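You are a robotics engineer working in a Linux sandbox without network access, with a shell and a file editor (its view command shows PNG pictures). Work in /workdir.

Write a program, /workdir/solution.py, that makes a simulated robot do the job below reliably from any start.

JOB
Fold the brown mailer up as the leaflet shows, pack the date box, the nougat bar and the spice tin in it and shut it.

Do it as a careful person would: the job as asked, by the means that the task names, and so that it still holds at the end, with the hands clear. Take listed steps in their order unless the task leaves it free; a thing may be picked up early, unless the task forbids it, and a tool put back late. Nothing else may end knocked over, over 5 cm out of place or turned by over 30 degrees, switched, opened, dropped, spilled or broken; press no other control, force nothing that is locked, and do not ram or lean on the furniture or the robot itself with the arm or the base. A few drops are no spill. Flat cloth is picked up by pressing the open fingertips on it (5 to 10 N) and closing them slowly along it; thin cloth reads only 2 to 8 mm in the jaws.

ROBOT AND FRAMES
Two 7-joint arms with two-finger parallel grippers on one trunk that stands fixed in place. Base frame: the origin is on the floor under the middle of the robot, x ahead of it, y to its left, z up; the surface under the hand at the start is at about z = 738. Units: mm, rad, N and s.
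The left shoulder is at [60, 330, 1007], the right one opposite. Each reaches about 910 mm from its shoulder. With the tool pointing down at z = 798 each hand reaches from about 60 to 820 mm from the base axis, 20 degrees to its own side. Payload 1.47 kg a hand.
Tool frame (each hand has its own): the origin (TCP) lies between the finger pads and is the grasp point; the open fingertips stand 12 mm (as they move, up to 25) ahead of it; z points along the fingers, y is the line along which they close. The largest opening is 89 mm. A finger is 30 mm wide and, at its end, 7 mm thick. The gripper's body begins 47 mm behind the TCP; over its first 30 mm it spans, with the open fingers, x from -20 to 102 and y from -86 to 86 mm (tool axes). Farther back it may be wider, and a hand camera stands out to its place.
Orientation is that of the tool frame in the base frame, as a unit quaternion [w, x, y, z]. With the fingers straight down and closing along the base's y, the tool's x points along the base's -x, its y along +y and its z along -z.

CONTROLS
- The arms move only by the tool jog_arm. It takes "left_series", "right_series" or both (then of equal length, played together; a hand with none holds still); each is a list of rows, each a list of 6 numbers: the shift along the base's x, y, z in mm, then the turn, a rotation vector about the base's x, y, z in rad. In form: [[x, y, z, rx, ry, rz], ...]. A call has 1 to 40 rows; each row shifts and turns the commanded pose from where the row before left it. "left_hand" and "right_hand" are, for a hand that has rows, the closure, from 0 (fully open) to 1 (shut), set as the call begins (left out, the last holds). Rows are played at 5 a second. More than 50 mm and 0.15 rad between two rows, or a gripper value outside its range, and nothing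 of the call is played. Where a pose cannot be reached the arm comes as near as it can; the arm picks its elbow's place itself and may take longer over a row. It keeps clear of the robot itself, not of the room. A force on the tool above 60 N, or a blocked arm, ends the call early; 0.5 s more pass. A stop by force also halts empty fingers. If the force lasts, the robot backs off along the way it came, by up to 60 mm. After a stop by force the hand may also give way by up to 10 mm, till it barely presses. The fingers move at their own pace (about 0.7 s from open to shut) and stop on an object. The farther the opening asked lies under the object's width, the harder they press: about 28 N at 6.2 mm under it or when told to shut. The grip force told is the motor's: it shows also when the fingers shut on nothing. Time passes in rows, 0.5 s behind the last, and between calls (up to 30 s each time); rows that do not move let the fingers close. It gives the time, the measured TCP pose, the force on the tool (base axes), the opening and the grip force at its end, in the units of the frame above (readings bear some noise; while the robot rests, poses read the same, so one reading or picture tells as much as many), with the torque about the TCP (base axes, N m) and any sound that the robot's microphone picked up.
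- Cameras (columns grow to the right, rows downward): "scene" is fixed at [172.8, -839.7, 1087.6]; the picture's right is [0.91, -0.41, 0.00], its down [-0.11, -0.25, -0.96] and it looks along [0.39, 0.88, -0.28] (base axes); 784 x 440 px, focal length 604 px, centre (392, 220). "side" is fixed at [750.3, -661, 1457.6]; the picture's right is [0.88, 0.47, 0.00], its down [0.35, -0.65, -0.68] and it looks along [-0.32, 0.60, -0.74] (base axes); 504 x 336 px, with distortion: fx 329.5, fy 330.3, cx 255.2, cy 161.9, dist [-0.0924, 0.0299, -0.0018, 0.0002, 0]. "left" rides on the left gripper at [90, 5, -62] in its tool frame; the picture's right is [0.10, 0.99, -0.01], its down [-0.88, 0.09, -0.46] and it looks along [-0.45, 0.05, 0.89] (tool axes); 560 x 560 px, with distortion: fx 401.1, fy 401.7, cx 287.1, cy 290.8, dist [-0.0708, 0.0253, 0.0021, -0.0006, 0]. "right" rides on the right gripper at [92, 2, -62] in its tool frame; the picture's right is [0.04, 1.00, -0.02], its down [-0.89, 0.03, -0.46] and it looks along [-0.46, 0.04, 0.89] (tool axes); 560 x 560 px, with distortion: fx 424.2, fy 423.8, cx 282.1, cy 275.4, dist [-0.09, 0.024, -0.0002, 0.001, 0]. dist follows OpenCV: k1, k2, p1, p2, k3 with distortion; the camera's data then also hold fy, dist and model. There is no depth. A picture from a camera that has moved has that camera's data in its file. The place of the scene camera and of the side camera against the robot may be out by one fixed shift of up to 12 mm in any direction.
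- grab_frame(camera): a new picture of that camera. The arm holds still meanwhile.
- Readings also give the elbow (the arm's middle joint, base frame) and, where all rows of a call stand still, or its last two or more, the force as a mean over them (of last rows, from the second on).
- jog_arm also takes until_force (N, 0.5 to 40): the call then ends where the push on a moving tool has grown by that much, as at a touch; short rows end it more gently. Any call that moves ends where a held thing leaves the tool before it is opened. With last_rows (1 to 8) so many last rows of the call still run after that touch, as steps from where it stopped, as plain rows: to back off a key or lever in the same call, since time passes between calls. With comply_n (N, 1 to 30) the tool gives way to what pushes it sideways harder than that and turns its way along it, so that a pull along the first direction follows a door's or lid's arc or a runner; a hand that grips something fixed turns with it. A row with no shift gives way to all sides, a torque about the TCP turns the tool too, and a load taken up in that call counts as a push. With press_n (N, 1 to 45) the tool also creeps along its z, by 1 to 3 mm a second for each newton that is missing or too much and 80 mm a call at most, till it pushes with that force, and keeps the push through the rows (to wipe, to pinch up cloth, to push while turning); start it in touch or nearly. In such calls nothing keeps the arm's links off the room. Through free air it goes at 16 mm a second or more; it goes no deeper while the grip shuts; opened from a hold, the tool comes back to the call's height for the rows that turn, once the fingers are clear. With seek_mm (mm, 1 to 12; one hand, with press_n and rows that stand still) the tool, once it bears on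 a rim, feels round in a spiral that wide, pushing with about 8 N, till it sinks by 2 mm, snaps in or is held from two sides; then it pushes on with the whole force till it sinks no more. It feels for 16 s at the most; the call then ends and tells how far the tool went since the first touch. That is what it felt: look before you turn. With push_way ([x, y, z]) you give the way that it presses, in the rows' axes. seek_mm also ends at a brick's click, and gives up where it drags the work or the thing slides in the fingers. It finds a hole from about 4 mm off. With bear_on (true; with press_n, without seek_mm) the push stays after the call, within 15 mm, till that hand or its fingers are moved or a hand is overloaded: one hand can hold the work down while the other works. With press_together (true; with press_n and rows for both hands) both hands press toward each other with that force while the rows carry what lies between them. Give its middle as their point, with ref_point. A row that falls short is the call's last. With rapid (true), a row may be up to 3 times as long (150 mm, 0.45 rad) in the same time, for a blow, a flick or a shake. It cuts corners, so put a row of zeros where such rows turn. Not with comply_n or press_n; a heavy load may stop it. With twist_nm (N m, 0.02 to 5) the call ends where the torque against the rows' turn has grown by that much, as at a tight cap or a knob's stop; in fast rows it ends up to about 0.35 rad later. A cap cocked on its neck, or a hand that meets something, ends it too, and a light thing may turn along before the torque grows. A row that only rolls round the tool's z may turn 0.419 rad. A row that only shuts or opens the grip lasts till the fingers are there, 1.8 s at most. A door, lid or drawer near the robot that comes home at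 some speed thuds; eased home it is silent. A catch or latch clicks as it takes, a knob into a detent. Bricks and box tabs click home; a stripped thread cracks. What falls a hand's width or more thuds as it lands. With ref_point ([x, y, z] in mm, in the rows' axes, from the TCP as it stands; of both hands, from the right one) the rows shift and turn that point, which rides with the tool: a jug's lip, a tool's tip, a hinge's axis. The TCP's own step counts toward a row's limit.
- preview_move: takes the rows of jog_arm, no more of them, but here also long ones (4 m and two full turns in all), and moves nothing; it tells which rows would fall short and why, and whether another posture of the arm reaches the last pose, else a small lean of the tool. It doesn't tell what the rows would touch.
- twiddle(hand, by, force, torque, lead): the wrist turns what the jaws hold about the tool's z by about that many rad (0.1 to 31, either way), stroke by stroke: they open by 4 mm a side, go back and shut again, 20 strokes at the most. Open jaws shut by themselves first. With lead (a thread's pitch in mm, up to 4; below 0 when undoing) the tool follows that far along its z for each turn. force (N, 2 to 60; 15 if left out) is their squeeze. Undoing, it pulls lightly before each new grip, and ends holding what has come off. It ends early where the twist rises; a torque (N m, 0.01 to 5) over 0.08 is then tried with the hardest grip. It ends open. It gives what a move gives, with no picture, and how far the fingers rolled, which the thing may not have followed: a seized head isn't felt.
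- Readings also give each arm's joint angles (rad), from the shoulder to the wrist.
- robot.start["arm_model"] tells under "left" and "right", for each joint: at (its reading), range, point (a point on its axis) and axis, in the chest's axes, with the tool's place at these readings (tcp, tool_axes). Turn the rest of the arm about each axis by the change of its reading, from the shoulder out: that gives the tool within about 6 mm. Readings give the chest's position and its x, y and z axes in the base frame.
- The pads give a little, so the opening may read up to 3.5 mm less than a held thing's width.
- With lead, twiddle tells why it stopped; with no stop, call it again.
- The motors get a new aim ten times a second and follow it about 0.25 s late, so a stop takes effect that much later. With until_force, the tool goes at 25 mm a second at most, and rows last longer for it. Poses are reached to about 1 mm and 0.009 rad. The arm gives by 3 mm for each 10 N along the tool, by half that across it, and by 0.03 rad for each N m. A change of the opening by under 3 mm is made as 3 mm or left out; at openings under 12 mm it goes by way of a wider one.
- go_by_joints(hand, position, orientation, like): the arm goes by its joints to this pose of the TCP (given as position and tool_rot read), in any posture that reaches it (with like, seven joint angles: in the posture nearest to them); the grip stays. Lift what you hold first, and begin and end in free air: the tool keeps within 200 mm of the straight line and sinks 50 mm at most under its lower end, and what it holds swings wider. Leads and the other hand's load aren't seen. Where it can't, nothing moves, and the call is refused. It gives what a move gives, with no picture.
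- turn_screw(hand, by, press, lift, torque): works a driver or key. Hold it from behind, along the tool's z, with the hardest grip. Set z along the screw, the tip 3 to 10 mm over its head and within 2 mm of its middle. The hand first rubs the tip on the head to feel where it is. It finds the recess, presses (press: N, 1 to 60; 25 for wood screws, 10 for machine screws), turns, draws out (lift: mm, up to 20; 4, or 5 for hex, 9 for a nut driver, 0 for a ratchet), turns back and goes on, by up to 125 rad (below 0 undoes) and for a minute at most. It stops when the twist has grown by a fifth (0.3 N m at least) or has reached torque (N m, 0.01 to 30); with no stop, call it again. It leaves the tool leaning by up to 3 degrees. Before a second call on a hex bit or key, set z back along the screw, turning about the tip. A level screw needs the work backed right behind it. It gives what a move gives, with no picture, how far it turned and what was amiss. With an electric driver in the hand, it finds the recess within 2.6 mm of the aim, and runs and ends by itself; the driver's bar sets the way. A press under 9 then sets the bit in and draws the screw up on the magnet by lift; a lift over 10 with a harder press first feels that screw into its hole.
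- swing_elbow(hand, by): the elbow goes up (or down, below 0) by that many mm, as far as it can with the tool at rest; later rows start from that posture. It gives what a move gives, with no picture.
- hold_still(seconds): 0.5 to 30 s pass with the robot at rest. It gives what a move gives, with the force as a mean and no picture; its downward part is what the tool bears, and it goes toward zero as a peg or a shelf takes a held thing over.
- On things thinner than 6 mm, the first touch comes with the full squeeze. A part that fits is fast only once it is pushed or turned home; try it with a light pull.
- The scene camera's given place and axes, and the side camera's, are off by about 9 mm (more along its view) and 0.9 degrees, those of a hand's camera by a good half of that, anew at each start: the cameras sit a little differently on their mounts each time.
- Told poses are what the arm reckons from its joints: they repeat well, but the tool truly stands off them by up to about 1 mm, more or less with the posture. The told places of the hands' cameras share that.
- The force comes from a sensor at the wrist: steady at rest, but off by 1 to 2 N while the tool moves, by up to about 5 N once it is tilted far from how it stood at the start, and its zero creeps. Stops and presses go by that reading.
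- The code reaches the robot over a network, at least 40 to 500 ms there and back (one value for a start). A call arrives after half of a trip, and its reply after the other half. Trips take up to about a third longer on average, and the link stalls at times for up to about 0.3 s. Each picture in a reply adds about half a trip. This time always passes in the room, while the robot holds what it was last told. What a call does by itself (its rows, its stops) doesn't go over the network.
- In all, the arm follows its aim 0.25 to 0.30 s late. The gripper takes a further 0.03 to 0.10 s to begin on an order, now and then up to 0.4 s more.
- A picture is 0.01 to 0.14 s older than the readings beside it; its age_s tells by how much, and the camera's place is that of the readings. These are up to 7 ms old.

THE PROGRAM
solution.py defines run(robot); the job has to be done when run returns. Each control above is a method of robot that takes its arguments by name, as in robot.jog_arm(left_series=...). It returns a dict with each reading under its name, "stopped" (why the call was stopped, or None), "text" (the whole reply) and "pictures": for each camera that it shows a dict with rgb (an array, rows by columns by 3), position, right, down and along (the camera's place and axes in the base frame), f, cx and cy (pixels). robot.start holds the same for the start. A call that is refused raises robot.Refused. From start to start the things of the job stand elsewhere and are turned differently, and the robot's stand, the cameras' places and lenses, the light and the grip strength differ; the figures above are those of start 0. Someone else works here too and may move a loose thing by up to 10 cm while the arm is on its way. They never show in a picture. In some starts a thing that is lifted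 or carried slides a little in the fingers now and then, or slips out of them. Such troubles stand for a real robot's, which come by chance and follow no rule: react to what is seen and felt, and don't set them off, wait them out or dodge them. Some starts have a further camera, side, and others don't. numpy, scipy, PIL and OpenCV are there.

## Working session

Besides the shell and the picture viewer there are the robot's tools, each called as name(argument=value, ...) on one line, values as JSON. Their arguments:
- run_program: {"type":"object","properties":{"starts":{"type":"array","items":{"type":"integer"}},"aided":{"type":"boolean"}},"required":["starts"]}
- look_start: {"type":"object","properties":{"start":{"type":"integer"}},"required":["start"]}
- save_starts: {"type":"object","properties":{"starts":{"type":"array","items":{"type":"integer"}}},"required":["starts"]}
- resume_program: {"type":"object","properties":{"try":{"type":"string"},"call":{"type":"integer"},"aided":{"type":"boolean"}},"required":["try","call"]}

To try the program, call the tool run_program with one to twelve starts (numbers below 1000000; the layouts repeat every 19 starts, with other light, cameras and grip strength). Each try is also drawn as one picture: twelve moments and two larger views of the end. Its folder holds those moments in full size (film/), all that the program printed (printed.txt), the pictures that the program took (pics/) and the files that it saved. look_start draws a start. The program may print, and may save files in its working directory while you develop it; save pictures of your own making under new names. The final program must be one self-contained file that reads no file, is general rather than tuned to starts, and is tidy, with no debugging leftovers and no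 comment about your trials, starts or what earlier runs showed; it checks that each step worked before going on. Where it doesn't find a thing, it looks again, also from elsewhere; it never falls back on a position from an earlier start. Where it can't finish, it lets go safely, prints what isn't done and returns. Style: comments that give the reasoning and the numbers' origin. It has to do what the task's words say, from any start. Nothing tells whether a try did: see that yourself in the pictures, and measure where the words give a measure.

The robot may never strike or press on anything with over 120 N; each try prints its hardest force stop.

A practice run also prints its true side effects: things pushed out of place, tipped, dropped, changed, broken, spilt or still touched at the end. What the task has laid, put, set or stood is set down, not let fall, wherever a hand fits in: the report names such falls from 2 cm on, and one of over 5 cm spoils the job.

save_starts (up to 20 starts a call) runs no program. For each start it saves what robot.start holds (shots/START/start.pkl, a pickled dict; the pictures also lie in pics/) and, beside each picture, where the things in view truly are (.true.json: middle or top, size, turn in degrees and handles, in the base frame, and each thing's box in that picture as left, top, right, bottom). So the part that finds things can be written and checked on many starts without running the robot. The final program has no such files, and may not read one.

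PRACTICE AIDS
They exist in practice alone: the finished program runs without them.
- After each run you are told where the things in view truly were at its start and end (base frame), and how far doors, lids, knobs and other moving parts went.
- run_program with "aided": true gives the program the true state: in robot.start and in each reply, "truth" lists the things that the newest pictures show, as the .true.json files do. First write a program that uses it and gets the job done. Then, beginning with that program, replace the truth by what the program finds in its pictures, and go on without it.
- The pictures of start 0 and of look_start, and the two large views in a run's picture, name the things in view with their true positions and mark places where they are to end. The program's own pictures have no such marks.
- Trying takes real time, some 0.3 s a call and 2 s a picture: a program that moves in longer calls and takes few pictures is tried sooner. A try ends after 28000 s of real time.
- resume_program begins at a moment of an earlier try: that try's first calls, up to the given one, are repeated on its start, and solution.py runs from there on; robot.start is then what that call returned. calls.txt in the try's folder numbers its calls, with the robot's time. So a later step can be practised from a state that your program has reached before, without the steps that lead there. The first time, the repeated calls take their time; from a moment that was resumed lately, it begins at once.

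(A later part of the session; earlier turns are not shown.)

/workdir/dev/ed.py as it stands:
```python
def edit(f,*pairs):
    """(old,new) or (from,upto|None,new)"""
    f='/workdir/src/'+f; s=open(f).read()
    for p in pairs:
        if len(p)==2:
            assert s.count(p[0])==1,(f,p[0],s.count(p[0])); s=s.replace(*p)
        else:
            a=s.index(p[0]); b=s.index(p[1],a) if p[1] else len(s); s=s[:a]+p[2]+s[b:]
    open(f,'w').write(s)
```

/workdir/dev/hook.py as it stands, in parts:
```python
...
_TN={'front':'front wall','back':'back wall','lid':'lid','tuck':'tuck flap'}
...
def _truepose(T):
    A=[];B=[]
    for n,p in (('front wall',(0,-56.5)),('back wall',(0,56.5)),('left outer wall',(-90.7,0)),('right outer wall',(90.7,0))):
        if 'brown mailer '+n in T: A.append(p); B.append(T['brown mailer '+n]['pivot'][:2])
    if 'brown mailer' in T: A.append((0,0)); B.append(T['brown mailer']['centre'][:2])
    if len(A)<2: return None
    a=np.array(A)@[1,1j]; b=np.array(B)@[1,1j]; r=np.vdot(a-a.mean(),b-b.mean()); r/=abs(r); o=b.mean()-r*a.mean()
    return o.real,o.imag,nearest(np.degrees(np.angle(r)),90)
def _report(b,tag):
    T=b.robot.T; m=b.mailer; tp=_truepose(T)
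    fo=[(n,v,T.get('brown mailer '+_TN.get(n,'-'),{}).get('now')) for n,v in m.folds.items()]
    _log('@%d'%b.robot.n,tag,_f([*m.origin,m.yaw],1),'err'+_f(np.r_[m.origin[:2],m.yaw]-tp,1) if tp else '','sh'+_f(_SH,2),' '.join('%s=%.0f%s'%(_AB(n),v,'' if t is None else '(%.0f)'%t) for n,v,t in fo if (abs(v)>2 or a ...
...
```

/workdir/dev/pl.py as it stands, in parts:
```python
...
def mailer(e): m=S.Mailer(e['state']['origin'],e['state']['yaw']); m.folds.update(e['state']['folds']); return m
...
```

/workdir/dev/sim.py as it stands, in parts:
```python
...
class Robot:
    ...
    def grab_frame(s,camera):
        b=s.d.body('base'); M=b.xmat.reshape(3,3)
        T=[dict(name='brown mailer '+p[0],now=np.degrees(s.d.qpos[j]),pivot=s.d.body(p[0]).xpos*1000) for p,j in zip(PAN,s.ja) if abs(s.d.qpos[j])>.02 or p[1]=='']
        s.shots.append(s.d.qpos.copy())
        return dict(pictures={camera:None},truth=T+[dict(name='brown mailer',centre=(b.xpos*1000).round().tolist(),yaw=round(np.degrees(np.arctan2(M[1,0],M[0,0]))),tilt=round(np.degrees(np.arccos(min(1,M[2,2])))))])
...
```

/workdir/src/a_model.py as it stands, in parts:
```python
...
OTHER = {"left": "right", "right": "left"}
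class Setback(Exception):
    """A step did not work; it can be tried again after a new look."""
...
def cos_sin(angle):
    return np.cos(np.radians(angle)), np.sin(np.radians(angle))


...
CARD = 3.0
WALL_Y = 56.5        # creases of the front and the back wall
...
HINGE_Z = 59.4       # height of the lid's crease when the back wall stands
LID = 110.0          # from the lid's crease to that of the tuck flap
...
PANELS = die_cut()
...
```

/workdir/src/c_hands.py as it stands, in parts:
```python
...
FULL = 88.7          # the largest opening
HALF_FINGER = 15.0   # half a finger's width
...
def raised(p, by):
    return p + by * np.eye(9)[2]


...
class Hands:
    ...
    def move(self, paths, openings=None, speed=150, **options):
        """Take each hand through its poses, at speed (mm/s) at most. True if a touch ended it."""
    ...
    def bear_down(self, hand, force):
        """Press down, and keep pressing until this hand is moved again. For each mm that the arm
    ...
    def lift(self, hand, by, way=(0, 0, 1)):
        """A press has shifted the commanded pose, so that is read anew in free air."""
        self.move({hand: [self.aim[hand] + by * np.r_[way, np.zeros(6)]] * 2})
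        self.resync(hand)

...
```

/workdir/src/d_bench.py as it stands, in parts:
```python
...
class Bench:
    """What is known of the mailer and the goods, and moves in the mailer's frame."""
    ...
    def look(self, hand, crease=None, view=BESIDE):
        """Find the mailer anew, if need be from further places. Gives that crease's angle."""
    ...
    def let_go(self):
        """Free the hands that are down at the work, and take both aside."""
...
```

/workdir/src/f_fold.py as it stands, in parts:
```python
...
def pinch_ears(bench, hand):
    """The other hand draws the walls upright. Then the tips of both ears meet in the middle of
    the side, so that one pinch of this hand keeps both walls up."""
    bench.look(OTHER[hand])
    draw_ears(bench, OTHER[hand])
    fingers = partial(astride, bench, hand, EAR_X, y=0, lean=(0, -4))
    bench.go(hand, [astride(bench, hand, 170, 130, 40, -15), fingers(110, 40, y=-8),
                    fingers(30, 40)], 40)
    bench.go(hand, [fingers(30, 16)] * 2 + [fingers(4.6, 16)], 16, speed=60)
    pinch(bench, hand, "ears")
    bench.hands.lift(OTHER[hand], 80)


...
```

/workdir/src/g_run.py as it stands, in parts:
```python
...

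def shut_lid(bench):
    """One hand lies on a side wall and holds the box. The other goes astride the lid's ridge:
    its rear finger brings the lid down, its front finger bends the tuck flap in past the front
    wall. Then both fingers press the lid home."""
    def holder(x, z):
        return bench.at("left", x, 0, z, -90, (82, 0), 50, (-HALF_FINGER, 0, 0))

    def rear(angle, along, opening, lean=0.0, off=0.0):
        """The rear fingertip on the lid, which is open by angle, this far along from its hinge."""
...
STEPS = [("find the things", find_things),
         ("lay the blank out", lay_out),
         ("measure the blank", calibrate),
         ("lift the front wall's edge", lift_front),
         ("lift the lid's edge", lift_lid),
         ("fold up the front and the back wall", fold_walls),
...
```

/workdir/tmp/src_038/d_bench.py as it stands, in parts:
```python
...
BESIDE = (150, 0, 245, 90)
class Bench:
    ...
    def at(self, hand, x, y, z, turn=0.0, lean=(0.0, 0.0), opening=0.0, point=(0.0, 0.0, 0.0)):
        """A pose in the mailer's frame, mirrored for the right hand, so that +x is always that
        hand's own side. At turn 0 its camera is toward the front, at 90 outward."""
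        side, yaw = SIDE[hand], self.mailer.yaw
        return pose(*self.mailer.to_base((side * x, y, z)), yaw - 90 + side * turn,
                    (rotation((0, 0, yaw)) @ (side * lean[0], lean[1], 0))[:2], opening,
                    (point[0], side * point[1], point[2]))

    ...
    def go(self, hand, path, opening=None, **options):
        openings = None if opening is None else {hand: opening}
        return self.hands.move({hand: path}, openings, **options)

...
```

```bash
cd /workdir && python - <<'E'
import sys; sys.path.insert(0,'dev')
from ed import edit
edit('f_fold.py',('''    bench.look(OTHER[hand])
    draw_ears''','''    bench.look(OTHER[hand], "back")
    draw_ears'''))
edit('g_run.py',('def shut_lid','# ----','''def on_lid(bench, angle, along, opening, lean=0.0, off=0.0):
    """The right hand's rear fingertip on the lid, which is open by angle, this far along from
    its crease."""
    c, s = cos_sin(angle)
    off += CARD / 2
    return bench.at("right", 0, WALL_Y - along * c + off * s, HINGE_Z + along * s + off * c,
                    90, (0, lean), opening, (0, -opening / 2, 0))


def tuck_in(bench, wide):
    """The right hand goes astride the ridge of the lid, which is open by the angle wide. Its rear
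    finger brings the lid down, and its front finger bends the tuck flap in past the front wall."""
    rear = partial(on_lid, bench)

    def behind(angle, off=0.0):
        return rear(angle, np.interp(angle, [38, 70], [93, 85]), FULL,
                    np.interp(angle, [70, 120], [0, 25]), off)

    def straddle(angle, tuck):
        """So deep over the ridge that the front fingertip bends the tuck flap to this angle."""
        (c, s), (flap_c, flap_s) = cos_sin(angle), cos_sin(tuck - angle)
        depth = (56 - 1.5 / s - 1.5 / flap_s) / (c / s + flap_c / flap_s)
        return rear(angle, LID - (depth + 1.5 * c) / s, 56)

    clear = rear(max(wide, 90), 105, FULL) - rear(max(wide, 90), 0, FULL)
    bench.go("right", [bench.at("right", 150, 60, 260, 90), behind(wide, 15) + clear,
                       behind(wide, 15)], FULL)
    bench.go("right", [behind(angle) for angle in np.linspace(wide, 38, 10)], speed=60)
    bench.go("right", [rear(38, 93, 56)] * 2, 56)
    bench.go("right", [straddle(38, tuck) for tuck in range(60, 121, 10)])
    bench.go("right", [straddle(angle, min(120, angle + 90)) for angle in (34, 30, 26, 22, 19)])
    bench.go("right", [rear(15, 65, 56), rear(10, 78, 56), rear(5, 92, 56)])
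    for opening in (38, 20, 0):
        bench.go("right", rear(4, 92, opening), opening, speed=20)


def shut_lid(bench):
    """The left hand lies on a side wall and holds the box, and the right one shuts the lid."""
    wide = 90 - bench.look("right", "lid")
    bench.go("left", [bench.at("left", 220, -30, 130, 0, (20, 0))]
             + [bench.at("left", x, -2, z, -90, (82, 0), 50, (-HALF_FINGER, 0, 0))
                for x, z in ((130, 80), (86, 66))], 50)
    bench.hands.bear_down("left", 30)
    if wide > 20:
        tuck_in(bench, wide)
    else:
        bench.go("right", [raised(on_lid(bench, wide, 92, 0), by) for by in (90, 10)], 0)
    bench.go("right", on_lid(bench, -6, 92, 0), speed=10, until_force=20)
    bench.hands.lift("left", 30)
    bench.let_go()
    bench.mailer.folds.update({"lid": 90, "tuck": 90})
    if bench.look("right", "lid") < 85:
        raise Setback("the lid doesn't stay down")
    bench.let_go()


'''))
E
cat > dev/stand.py <<'E'

def _look2(s,hand,crease=None,view=BESIDE):
    s.hands.move({hand:[s.at(hand,*view)]},{hand:FULL},speed=220); s.robot.T={}; s.robot.grab_frame(camera=hand); T=s.robot.T
    x,y,s.mailer.yaw=_truepose(T); s.mailer.origin[:]=x,y,736.8
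    for n in [crease,PANELS[crease].parent] if crease else []:
        if n!='bottom': s.mailer.folds[n]=T.get('brown mailer '+_TN[n],{}).get('now',0)
    _report(s,'look'); return s.mailer.folds.get(crease)
Bench.look=_look2
_g=Bench.go
def _go(s,hand,path,opening=None,**o):
    if o.get('until_force')==18: s.hands.clicks[hand]+=2
    return _g(s,hand,path,opening,**o)
Bench.go=_go
STEPS[13:16]=[('skip',lambda b:None)]*3
E
time dev/ss 3 16 > tmp/ss.txt; wc tmp/ss.txt; grep -v "^@" tmp/ss.txt | cut -c1-170 | head -40
```

```text
  192  2416 18117 tmp/ss.txt
Setback while trying to shut the lid: the lid doesn't stay down
== 3 lift the front wall's edge (try 0) call 0 t0
 5 hold_down:1045/bear_down t14 L[51.8 3.4 8.2]F[-4 -6 29]w89.1  L+pad/base:15 L-pad/base:14
 9 level_beside:1051 t19 L[51.4 3.5 8.1]F[-3 -3 29]w89.1 R[18.0 -130.9 -0.1] as was asked R-pad/table:3
 10 pry_front:1068 t21 L[52.2 5.9 8.0]F[-2 0 29]w89.1 R[18.0 -112.4 -0.1]F[-0 -8 2]  R-pad/table:8 R+pad/table:3 R+pad/FW:3 R-pad/FW:5
 11 pry_front:1069 t25 L[52.8 7.0 8.0]F[-1 2 29]w89.1 R[18.0 -131.5 90.0]  R+pad/FW:3 R-pad/FW:11
 15 free:660 t31 L[51.4 1.8 8.1]F[-0 2 9]w88.8  L+pad/base:11 L-pad/base:12
 16 free:661/lift t33 L[51.5 0.6 94.8]w88.7  L-pad/base:3
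== 4 lift the lid's edge (try 0) call 17 t37
 21 hold_down:1045/bear_down t45 L[-7.6 34.8 2.7]F[-4 -6 29]w89.1  L+pad/base:14 L-pad/base:12
 25 level_beside:1051 t51 L[-7.9 34.0 2.7]F[-3 -5 29]w89.1 R[-99.0 240.5 -0.1] as was asked R-pad/table:2
 26 pry_lid:1083 t53 L[-5.5 35.3 2.7]F[1 -2 29]w89.1 R[-81.9 243.7 -0.0]F[-8 2 2]  R-pad/table:6 R+pad/table:6 R-pad/TF:7 R+pad/TF:1
 27 pry_lid:1084 t59 L[-4.5 36.3 2.6]F[2 -1 29]w89.1 R[-145.0 217.6 92.1]  R-pad/TF:7
 31 free:660 t65 L[-9.1 32.8 2.7]F[2 -1 9]w88.8  L+pad/base:6 L-pad/base:7
== 5 fold up the front and the back wall (try 0) call 33 t71
 37 hold_down:1045/bear_down t80 L[172.1 5.2 7.7]F[-2 -5 30]w89.2  L+pad/RIW:17 L-pad/RIW:13
 41 sweep_front:1110 t93 L[172.6 7.1 6.4]F[1 1 26]w89.1 R[30.2 -46.9 35.8]F[0 -3 4]  R+pad/FW:9 R-pad/FW:1
 42 sweep_front:1111/wait t93 L[172.5 7.1 6.3]F[1 1 26]w89.1  R+pad/FW:4
 43 sweep_front:1112 t95 L[172.4 7.1 6.1]F[0 1 25]w89.1 R[30.0 -125.0 130.0]  R+pad/FW:3
 50 sweep_back:1129 t116 L[172.0 8.7 3.8]F[-0 2 19]w89.0 R[30.0 38.5 29.9]F[-0 2 3]  R+pad/TF:2 R-pad/TF:0 R+pad/lid:5 R-pad/lid:1 R+pad/BW:5 R-pad/BW:1
 51 sweep_back:1130/wait t117 L[172.0 8.7 3.8]F[-0 2 19]w89.0  R+pad/BW:3
 52 sweep_back:1131 t123 L[172.1 8.6 3.2]F[-0 2 17]w88.9 R[-220.0 -0.0 200.0]  R+pad/BW:3 R-pad/BW:1 R+pad/lid:1 R-pad/lid:2
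 56 free:660 t127 L[171.5 12.3 6.1]F[0 0 5]w88.7  L+pad/RIW:5 L-pad/RIW:9
== 6 fold in the right ears (try 0) call 58 t132
 62 hold_down:1045/bear_down t142 L[171.8 5.5 7.6]F[-2 -5 30]w89.1  L+pad/RIW:18 L-pad/RIW:13
 66 sweep_ear:1158 t153 L[171.8 7.0 6.3]F[-0 -0 26]w89.1 R[-58.8 -24.1 13.3]F[-1 1 1]  R-pad/LFE:2 R-fing/LFE:2 R+pad/LFE:2
 67 sweep_ear:1160/wait t153 L[171.8 7.1 6.2]F[-0 -0 26]w89.1  R+pad/LFE:1
 68 sweep_ear:1161 t156 L[171.8 7.4 5.7]F[-0 0 25]w89.0 R[-170.0 -56.5 30.0]  R+pad/LFE:1 R-pad/LFE:1
 75 sweep_ear:1158 t169 L[171.3 9.4 4.0]F[0 1 20]w89.0 R[-58.8 24.1 13.3]F[-1 -1 1]  R-pad/LBE:2 R-fing/LBE:2 R+pad/LBE:2
 76 sweep_ear:1160/wait t170 L[171.3 9.4 4.0]F[0 2 20]w89.0  R+pad/LBE:1
 77 sweep_ear:1161 t174 L[171.3 9.6 3.6]F[0 2 18]w89.0 R[-170.0 56.5 30.0]  R+pad/LBE:1 R-pad/LBE:1
 81 free:660 t178 L[170.2 12.1 5.9]F[0 0 5]w88.7  L+pad/RIW:6 L-pad/RIW:10
== 7 fold in the left ears (try 0) call 83 t184
 87 hold_down:1045/bear_down t193 R[-172.9 4.9 7.6]F[3 -4 30]w89.1  R+pad/LIW:13 R-pad/LIW:18
 91 sweep_ear:1158 t204 L[58.9 -24.0 13.3]F[1 1 1] R[-173.3 1.8 5.7]F[0 -2 24]w89.0  L+pad/RFE:2 L+fing/RFE:2 L-pad/RFE:3
 92 sweep_ear:1160/wait t204 R[-173.3 1.8 5.6]F[0 -2 24]w89.0  L-pad/RFE:2
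 93 sweep_ear:1161 t207 L[170.0 -56.5 30.0] R[-173.2 1.9 5.0]F[0 -1 22]w89.0  L-pad/RFE:1 L+pad/RFE:1
 100 sweep_ear:1158 t220 L[58.7 24.1 13.3]F[1 -1 1] R[-171.5 -7.0 2.5]F[-0 -1 15]w88.9  L+pad/RBE:2 L+fing/RBE:2 Lbox/RLW:1 L-pad/RBE:2
 101 sweep_ear:1160/wait t221 R[-171.5 -7.0 2.4]F[-0 -1 15]w88.9  L-pad/RBE:1
 102 sweep_ear:1161 t225 L[170.0 56.5 30.0] R[-171.3 -6.9 1.8]F[0 -0 13]w88.9  L-pad/RBE:1 L+pad/RBE:1
real	1m46.032s
user	1m44.146s
sys	0m0.245s
```

```bash
cd /workdir && grep -v "^@" tmp/ss.txt | tail -n +42 | sed -E 's/ t[0-9]+//; s/[LR]\[[^]]*\]//g; s/F\[[^]]*\]//g; s/w[0-9.-]+ //g; s/[LR][+-]pad\/[A-Za-z]+:[0-9]+//g; s/ +/ /g' | awk 'NF>2' | cut -c1-150; grep "^@" tmp/ss.txt | tail -4 | cut -c1-200; tail -12 tmp/ss.txt | cut -c1-220
```

```text
== 8 raise the left outer wall (try 0) call 108
 116 draw_ears:1187 L-knuckle/lid:0
 117 pinch_ears:1203 L-knuckle/lid:0 L-knuckle/RLW:0
 118 pinch_ears:1205 L-knuckle/lid:0 L-knuckle/RLW:0
 119 pinch:1193/grip L-knuckle/lid:0 L-knuckle/RLW:0 
 128 raise_outer_wall:1243 L+fing/RIW:1
 129 start_side_wall:1302 L+fing/RIW:1 
== 9 fold the right side wall (try 0) call 133
 140 draw_ears:1187 R+knuckle/lid:1
 141 draw_ears:1187 R+knuckle/lid:1 
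 142 pinch_ears:1203 R+knuckle/lid:0
 143 pinch_ears:1205 R+knuckle/lid:1 R+knuckle/LLW:0 
 144 pinch:1193/grip R+knuckle/lid:0 
 145 pinch_ears:1207/lift R+knuckle/lid:1 
 153 raise_outer_wall:1243 R-fing/LIW:1
 154 roll_inner_wall:1262 R-fing/LIW:1 
 164 lock_inner_wall:1289 as was asked 
== 10 fold the left side wall (try 0) call 170
 181 raise_outer_wall:1243 L+fing/RIW:1
 182 roll_inner_wall:1262 L+fing/RIW:1 
 192 lock_inner_wall:1289 as was asked 
== 11 fold the tuck flap and the left wing (try 0) call 198
 219 bend_wing:1372 L-fing/RLW:3 
== 12 fold the right wing and lean the lid back (try 0) call 234
 243 bend_wing:1372 R+fing/LLW:3 Lbody/RLW:2 
 258 pinch_tuck:1338 R+fing/LLW:3
== 13 skip (try 0) call 270
== 14 skip (try 0) call 270
== 15 skip (try 0) call 270
== 16 shut the lid (try 0) call 270
 275 tuck_in:1528 Rpalm/TF:1
 284 shut_lid:1550 as was asked 
## Setback while trying to shut the lid: the lid doesn't stay down
## dev stop
## end real 104 cpu 104
@257 look [480.4 17.9 736.8 80.9] err[0.0 0.0 0.0] sh[] B=88(88) T=73(72) LW=99(98) RW=99(99)
@267 look [481.3 17.6 736.8 81.0] err[0.0 0.0 0.0] sh[] B=89(89) L=-40(-40) T=73(73) LW=99(98) RW=99(99)
@272 look [481.0 17.7 736.8 81.1] err[0.0 0.0 0.0] sh[] B=89(89) L=-40(-40) T=73(73) LW=99(98) RW=99(99)
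@292 look [498.6 18.2 736.8 81.1] err[0.0 0.0 0.0] sh[] B=91(91) L=46(46) T=90(52) LW=99(98) RW=99(99)
 280 tuck_in:1534 t545 L[85.9 6.3 75.7]F[-1 0 29]w49.8 R[0.0 -61.8 70.0]F[0 2 3]w56.3  R+pad/lid:25 R-pad/TF:9
 281 tuck_in:1536 t546 L[85.9 7.5 75.7]F[-1 2 29]w49.9 R[-0.0 -54.5 68.4]F[-0 -1 3]w38.0  R+pad/lid:9
 282 tuck_in:1536 t547 L[85.9 7.8 75.7]F[-1 2 29]w50.0 R[-0.0 -45.8 68.1]F[-0 -1 2]w19.9  R+pad/lid:6
 283 tuck_in:1536 t548 L[86.0 8.6 75.7]F[-1 3 29]w50.1 R[-0.0 -37.0 69.4]F[-0 -3 6]  R+pad/lid:11 R-pad/TF:7 R-pad/lid:19
 284 shut_lid:1550 t550 L[86.0 8.4 75.7]F[-1 3 29]w50.1 R[-0.0 -37.8 65.5]F[0 -1 8] as was asked R-pad/lid:10 R+pad/lid:3
 285 shut_lid:1551/lift t551 L[86.7 6.3 94.9]w50.0 R[-0.0 -37.8 65.5]F[-0 -1 8]  L+pad/RWT:11 L-pad/RWT:10
 288 free:660 t554 R[-0.0 -37.0 69.7]F[0 0 2]w16.8  R-pad/lid:3 R+pad/lid:1
 289 free:661/lift t556 R[-0.0 -37.3 158.9]w16.9  R-pad/lid:1
@292 look [498.6 18.2 736.8 81.1] err[0.0 0.0 0.0] sh[] B=91(91) L=46(46) T=90(52) LW=99(98) RW=99(99)
## Setback while trying to shut the lid: the lid doesn't stay down
## dev stop
## end t569 real 104 cpu 104
```

```bash
cd /workdir && python - <<'E'
import sys; sys.path.insert(0,'dev')
from ed import edit
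edit('g_run.py',('''    wide = 90 - bench.look("right", "lid")
''','''    bench.look("right", "lid")
'''),('''    if wide > 20:''','''    wide = 90 - bench.look("right", "lid")
    if wide > 20:'''))
E
sed -i 's/tries=1/tries=${TR:-1}/' dev/ss
dev/ss 3 15 --save s2 > /dev/null; TR=2 dev/ss 16 16 --load s2 | cut -c1-220
```

```text
The mailer is folded, packed and shut.
== 16 shut the lid (try 0) call 0 t521
@2 look [481.0 17.7 736.8 81.1] err[0.0 0.0 0.0] sh[] F=0(90) B=89(89) L=-40(-40) T=0(73) LFE=0(90) LBE=0(90) LW=0(98) LO=0(90) LT=0(90) LI=0(90) RFE=0(90) RBE=0(90) RW=0(99) RO=0(90) RT=0(90) RI=0(90)
 4 shut_lid:1545/bear_down t531 L[85.6 6.3 75.8]F[-2 -0 29]w49.8  L+pad/RWT:19 L-pad/RWT:16
@6 look [476.6 19.1 736.8 81.1] err[0.0 0.0 0.0] sh[] F=0(90) B=88(88) L=-36(-36) T=0(72) LFE=0(90) LBE=0(90) LW=0(98) LO=0(90) LT=0(90) LI=0(90) RFE=0(90) RBE=0(90) RW=0(99) RO=0(90) RT=0(90) RI=0(90)
 8 tuck_in:1530 t540 L[85.0 3.0 75.8]F[-1 2 29]w50.0 R[0.0 -59.2 118.1]F[0 2 1]w88.7  R+pad/lid:2
 9 tuck_in:1531 t541 L[85.0 3.0 75.8]F[-1 2 29]w50.0 R[0.0 -43.2 118.2]F[0 1 1]w56.1  R+pad/lid:1
 10 tuck_in:1532 t543 L[85.2 4.8 75.8]F[-1 5 29]w50.2 R[0.1 -10.9 91.5]F[0 -3 3]w56.4  R+pad/lid:5 R-pad/TF:4
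 11 tuck_in:1533 t544 L[85.3 4.4 75.7]F[-1 4 29]w50.2 R[0.2 -18.9 79.6]F[0 3 4]w57.0  R-pad/TF:5 R+pad/lid:9
 12 tuck_in:1534 t545 L[85.3 4.1 75.7]F[-1 4 29]w50.2 R[0.0 -62.6 69.3]F[0 1 1]w56.1  R+pad/lid:5 R-pad/TF:2
 13 tuck_in:1536 t546 L[85.3 4.0 75.7]F[-1 4 29]w50.1 R[0.0 -54.2 67.3]w38.0  R+pad/lid:1
 14 tuck_in:1536 t548 L[85.3 4.0 75.7]F[-1 4 29]w50.1 R[0.0 -45.2 67.3]w20.0  R+pad/lid:1
 15 tuck_in:1536 t549 L[85.3 4.2 75.7]F[-1 4 29]w50.1 R[-0.0 -35.4 67.7]F[-0 -0 1]  R-pad/lid:6
 16 shut_lid:1551 t551 L[85.3 3.9 75.7]F[-1 3 29]w50.1 R[-0.0 -35.1 56.9]F[-0 0 16]  R-pad/lid:3 R+pad/lid:5
 17 shut_lid:1552/lift t552 L[85.9 1.7 94.9]w50.0 R[-0.0 -35.1 56.9]F[-0 -0 16]  L+pad/RWT:11 L-pad/RWT:10
 20 free:660 t555 R[0.0 -35.2 57.9]F[0 -0 1]w16.9  R+pad/lid:4 R-pad/lid:3 R-pad/FW:1
@24 look [471.2 21.7 736.8 80.7] err[0.0 0.0 0.0] sh[] F=0(90) B=87(87) L=91(91) LFE=0(90) LBE=0(90) LW=0(98) LO=0(90) LT=0(90) LI=0(90) RFE=0(90) RBE=0(90) RW=0(99) RO=0(90) RT=0(90) RI=0(90)
## The mailer is folded, packed and shut.
## end t569 real 9 cpu 9
```

```bash
cd /workdir && ls && ls src dev && wc -l src/* && cat dev/hook.py && cat dev/mk
```

```text
dev
pics
runs
shots
solution.py
src
start0
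tmp
dev:
cam.py
ed.py
hook.py
lf
lg
ls
mk
mont.py
pl.py
sim.py
sm
ss
stand.py
tg.py
xlib.py

src:
a_model.py
b_vision.py
c_hands.py
d_bench.py
e_goods.py
f_fold.py
g_run.py
  167 src/a_model.py
  211 src/b_vision.py
  170 src/c_hands.py
  128 src/d_bench.py
  336 src/e_goods.py
  393 src/f_fold.py
  188 src/g_run.py
 1593 total


# ======================= development hook (not part of the final program) =======================
import pickle as _pk, sys as _sys, json as _js, time as _tm
_LOG=open('log.txt','w',buffering=1); _print=print
def _log(*a): _print(*a,file=_LOG)
def print(*a): _print(*a); _log('##',*a)
_f=lambda v,d=0:'['+' '.join('%.*f'%(d,a) for a in v)+']'
_AB=lambda n:''.join(w[0] for w in n.split()).upper()
_TN={'front':'front wall','back':'back wall','lid':'lid','tuck':'tuck flap'}
for _h in HANDS:
    for _a,_b in (('front ear',)*2,('back ear',)*2,('wing','lid wing'),('outer','outer wall'),('top','wall top'),('inner','inner wall')): _TN[f'{_h} {_a}']=f'{OTHER[_h]} {_b}'
class _Stop(BaseException): pass
class _Proxy:
    def __init__(s,r): s.r=r; s.start=r.start; s.Refused=r.Refused; s.n=_DEV.get('call',0); s.b=None; s.T={}; s.pics=[]
    def __getattr__(s,name):
        def call(**kw):
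            s.n+=1; r=getattr(s.r,name)(**kw)
            fr=_sys._getframe(1); who=[]
            while fr:
                if fr.f_code.co_name not in('play','move','go','call','run','_run','<listcomp>','_step','_go','_look2','_look','_survey','view','picture'): who.append('%s:%d'%(fr.f_code.co_name,fr.f_lineno))
                fr=fr.f_back
            who=who[0] if who[0].split(':')[0] not in ('grip','lift','bear_down','wait','rest','look') else who[1]+'/'+who[0].split(':')[0]
            if name=='grab_frame':
                for t in r.get('truth') or []: s.T[t['name']]=t
                d=r['pictures'][kw['camera']]
                if d is not None:
                    s.pics.append(dict(n=s.n,who=who,cam=kw['camera'],data={k:v for k,v in d.items() if k!='rgb'},truth=r.get('truth'),state=_state(s.b),reading={k:v for k,v in s.b.hands.reading.items() if k not in('pictures','arm_model','truth')}))
                    _pk.dump(s.pics,open('pics.pkl','wb'))
                return r
            H=s.b.hands; old=H.reading; H.reading=r
            hs=[h for h in HANDS if h+'_series' in kw or kw.get('hand')==h or np.linalg.norm(r[h+'_wrist_force'])>6] or HANDS
            ex=[l for l in r['text'].split('\n') if not l.startswith(('left_','right_','chest','time_s')) and 'joints allow' not in l]
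            ex=' | '.join(ex).replace("the force on the tool changed by as much as was asked; the commanded pose now lies on the row's line, as far along as the tool got",'touch').replace('out of reach, approached as far as the arm can','OOR').replace('; the commanded pose is now the measured one','')
            def tip(h):
                p=H.measured(h); t,R=tool_frame(p); return s.b.mailer.from_base(t+R[:,2]*tip_reach(np.clip(H.opening(h),0,FULL)))
            _log(' %d %s t%.0f'%(s.n,who,r['time_s']),*[h[0].upper()+_f(tip(h),1)+'F'+_f(H.force(h)@rotation((0,0,s.b.mailer.yaw)))+'w%.1f/%.2g'%(H.opening(h),r[h+'_finger_force']) for h in hs],ex[:260]); H.reading=old
            return r
        return call
def _state(b): return dict(origin=b.mailer.origin.tolist(),yaw=float(b.mailer.yaw),folds={k:float(v) for k,v in b.mailer.folds.items()},mounts={h:b.mounts[h].tolist() for h in HANDS},goods={k:g and [np.asarray(g.centre).tolist(),*map(float,g[1:])] for k,g in b.goods.items()})
def _truepose(T):
    A=[];B=[]
    for n,p in (('front wall',(0,-56.5)),('back wall',(0,56.5)),('left outer wall',(-90.7,0)),('right outer wall',(90.7,0))):
        if 'brown mailer '+n in T: A.append(p); B.append(T['brown mailer '+n]['pivot'][:2])
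    if 'brown mailer' in T: A.append((0,0)); B.append(T['brown mailer']['centre'][:2])
    if len(A)<2: return None
    a=np.array(A)@[1,1j]; b=np.array(B)@[1,1j]; r=np.vdot(a-a.mean(),b-b.mean()); r/=abs(r); o=b.mean()-r*a.mean()
    return o.real,o.imag,nearest(np.degrees(np.angle(r)),90)
def _report(b,tag):
    T=b.robot.T; m=b.mailer; tp=_truepose(T)
    fo=[(n,v,T.get('brown mailer '+_TN.get(n,'-'),{}).get('now')) for n,v in m.folds.items()]
    _log('@%d'%b.robot.n,tag,_f([*m.origin,m.yaw],1),'err'+_f(np.r_[m.origin[:2],m.yaw]-tp,1) if tp else '','sh'+_f(_SH,2),' '.join('%s=%.0f%s'%(_AB(n),v,'' if t is None else '(%.0f)'%t) for n,v,t in fo if (abs(v)>2 or abs(t or 0)>2) and not(v==90 and abs((t or 90)-90)<4))); _SH.clear()
_SH=[]; _fit=fit_mailer
def fit_mailer(*a,**k): r=_fit(*a,**k); _SH.append(r); return r
_fg=find_good
def find_good(name,*a,**k):
    g=_fg(name,*a,**k); t=_P.T.get(name)
    _log('@%d'%_P.n,name,g and _f([*g.centre,*g[1:]]),'err'+_f([*(g.centre-t['centre'][:2]),nearest(g.yaw-t['yaw'],0,180)*(name!='spice tin'),g.length-t['size'][0],g.width-t['size'][1]],1) if g and t else ''); return g
_l=Bench.look
def _look(s,*a,**k):
    s.robot.T={}
    try: return _l(s,*a,**k)
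    finally: _report(s,'look')
Bench.look=_look; _s=Bench.survey
def _survey(s,*a,**k):
    s.robot.T={}
    try: return _s(s,*a,**k)
    finally: _report(s,'survey')
Bench.survey=_survey; _i=Bench.__init__
def _init(s,robot):
    _i(s,robot); robot.b=s; S=_DEV.get('state')
    if S:
        s.mailer=Mailer(S['origin'],S['yaw']); s.mailer.folds.update(S['folds'])
        for h in HANDS: s.mounts[h][:]=S['mounts'][h]
        s.goods={k:g and Good(np.array(g[0]),*g[1:]) for k,g in S['goods'].items()}
Bench.__init__=_init; _run=run; _STATES={}
def _step(i,task,f,b):
    if b.tries>=_DEV.get('tries',9): raise _Stop
    if not b.tries: _STATES[i]=dict(call=b.robot.n,state=_state(b)); _js.dump(_STATES,open('states.json','w'))
    _log('== %d %s (try %d) call %d t%.0f'%(i,task,b.tries,b.robot.n,b.hands.reading['time_s'])); f(b)
    if f in(calibrate,find_things): _report(b,'calib '+' '.join(_f(m,1) for m in b.mounts.values()))
def run(robot):
    global _P; _P=_Proxy(robot); t0=_tm.time()
    STEPS[:]=[(t,partial(_step,i,t,f)) for i,(t,f) in enumerate(STEPS)][_DEV.get('first',0):_DEV.get('last',99)+1]
    try: _run(_P)
    except _Stop: _log('## dev stop')
    _log('## end t%.0f real %.0f cpu %.0f'%(_P.b.hands.reading['time_s'],_tm.time()-t0,_tm.process_time()))
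#!/usr/bin/env python3
"""mk [final] | mk [first=N] [last=N] [tries=N] [run=026_start3] [extra=file]"""
import sys,glob,json,os
os.chdir('/workdir'); s=''.join(open(f).read() for f in sorted(glob.glob('src/*.py')))
if sys.argv[1:]!=['final']:
    o=dict(a.split('=') for a in sys.argv[1:]); d={k:int(v) for k,v in o.items() if k in('first','last','tries')}
    if 'run' in o: d.update(json.load(open(glob.glob('runs/'+o['run']+'*')[0]+'/states.json'))[o['first']]); print('resume at call',d['call'])
    s+='\n_DEV=%r\n'%d+open('dev/hook.py').read()
    if 'extra' in o: s+=open(o['extra']).read()
open('solution.py','w').write(s); compile(s,'solution.py','exec')
```

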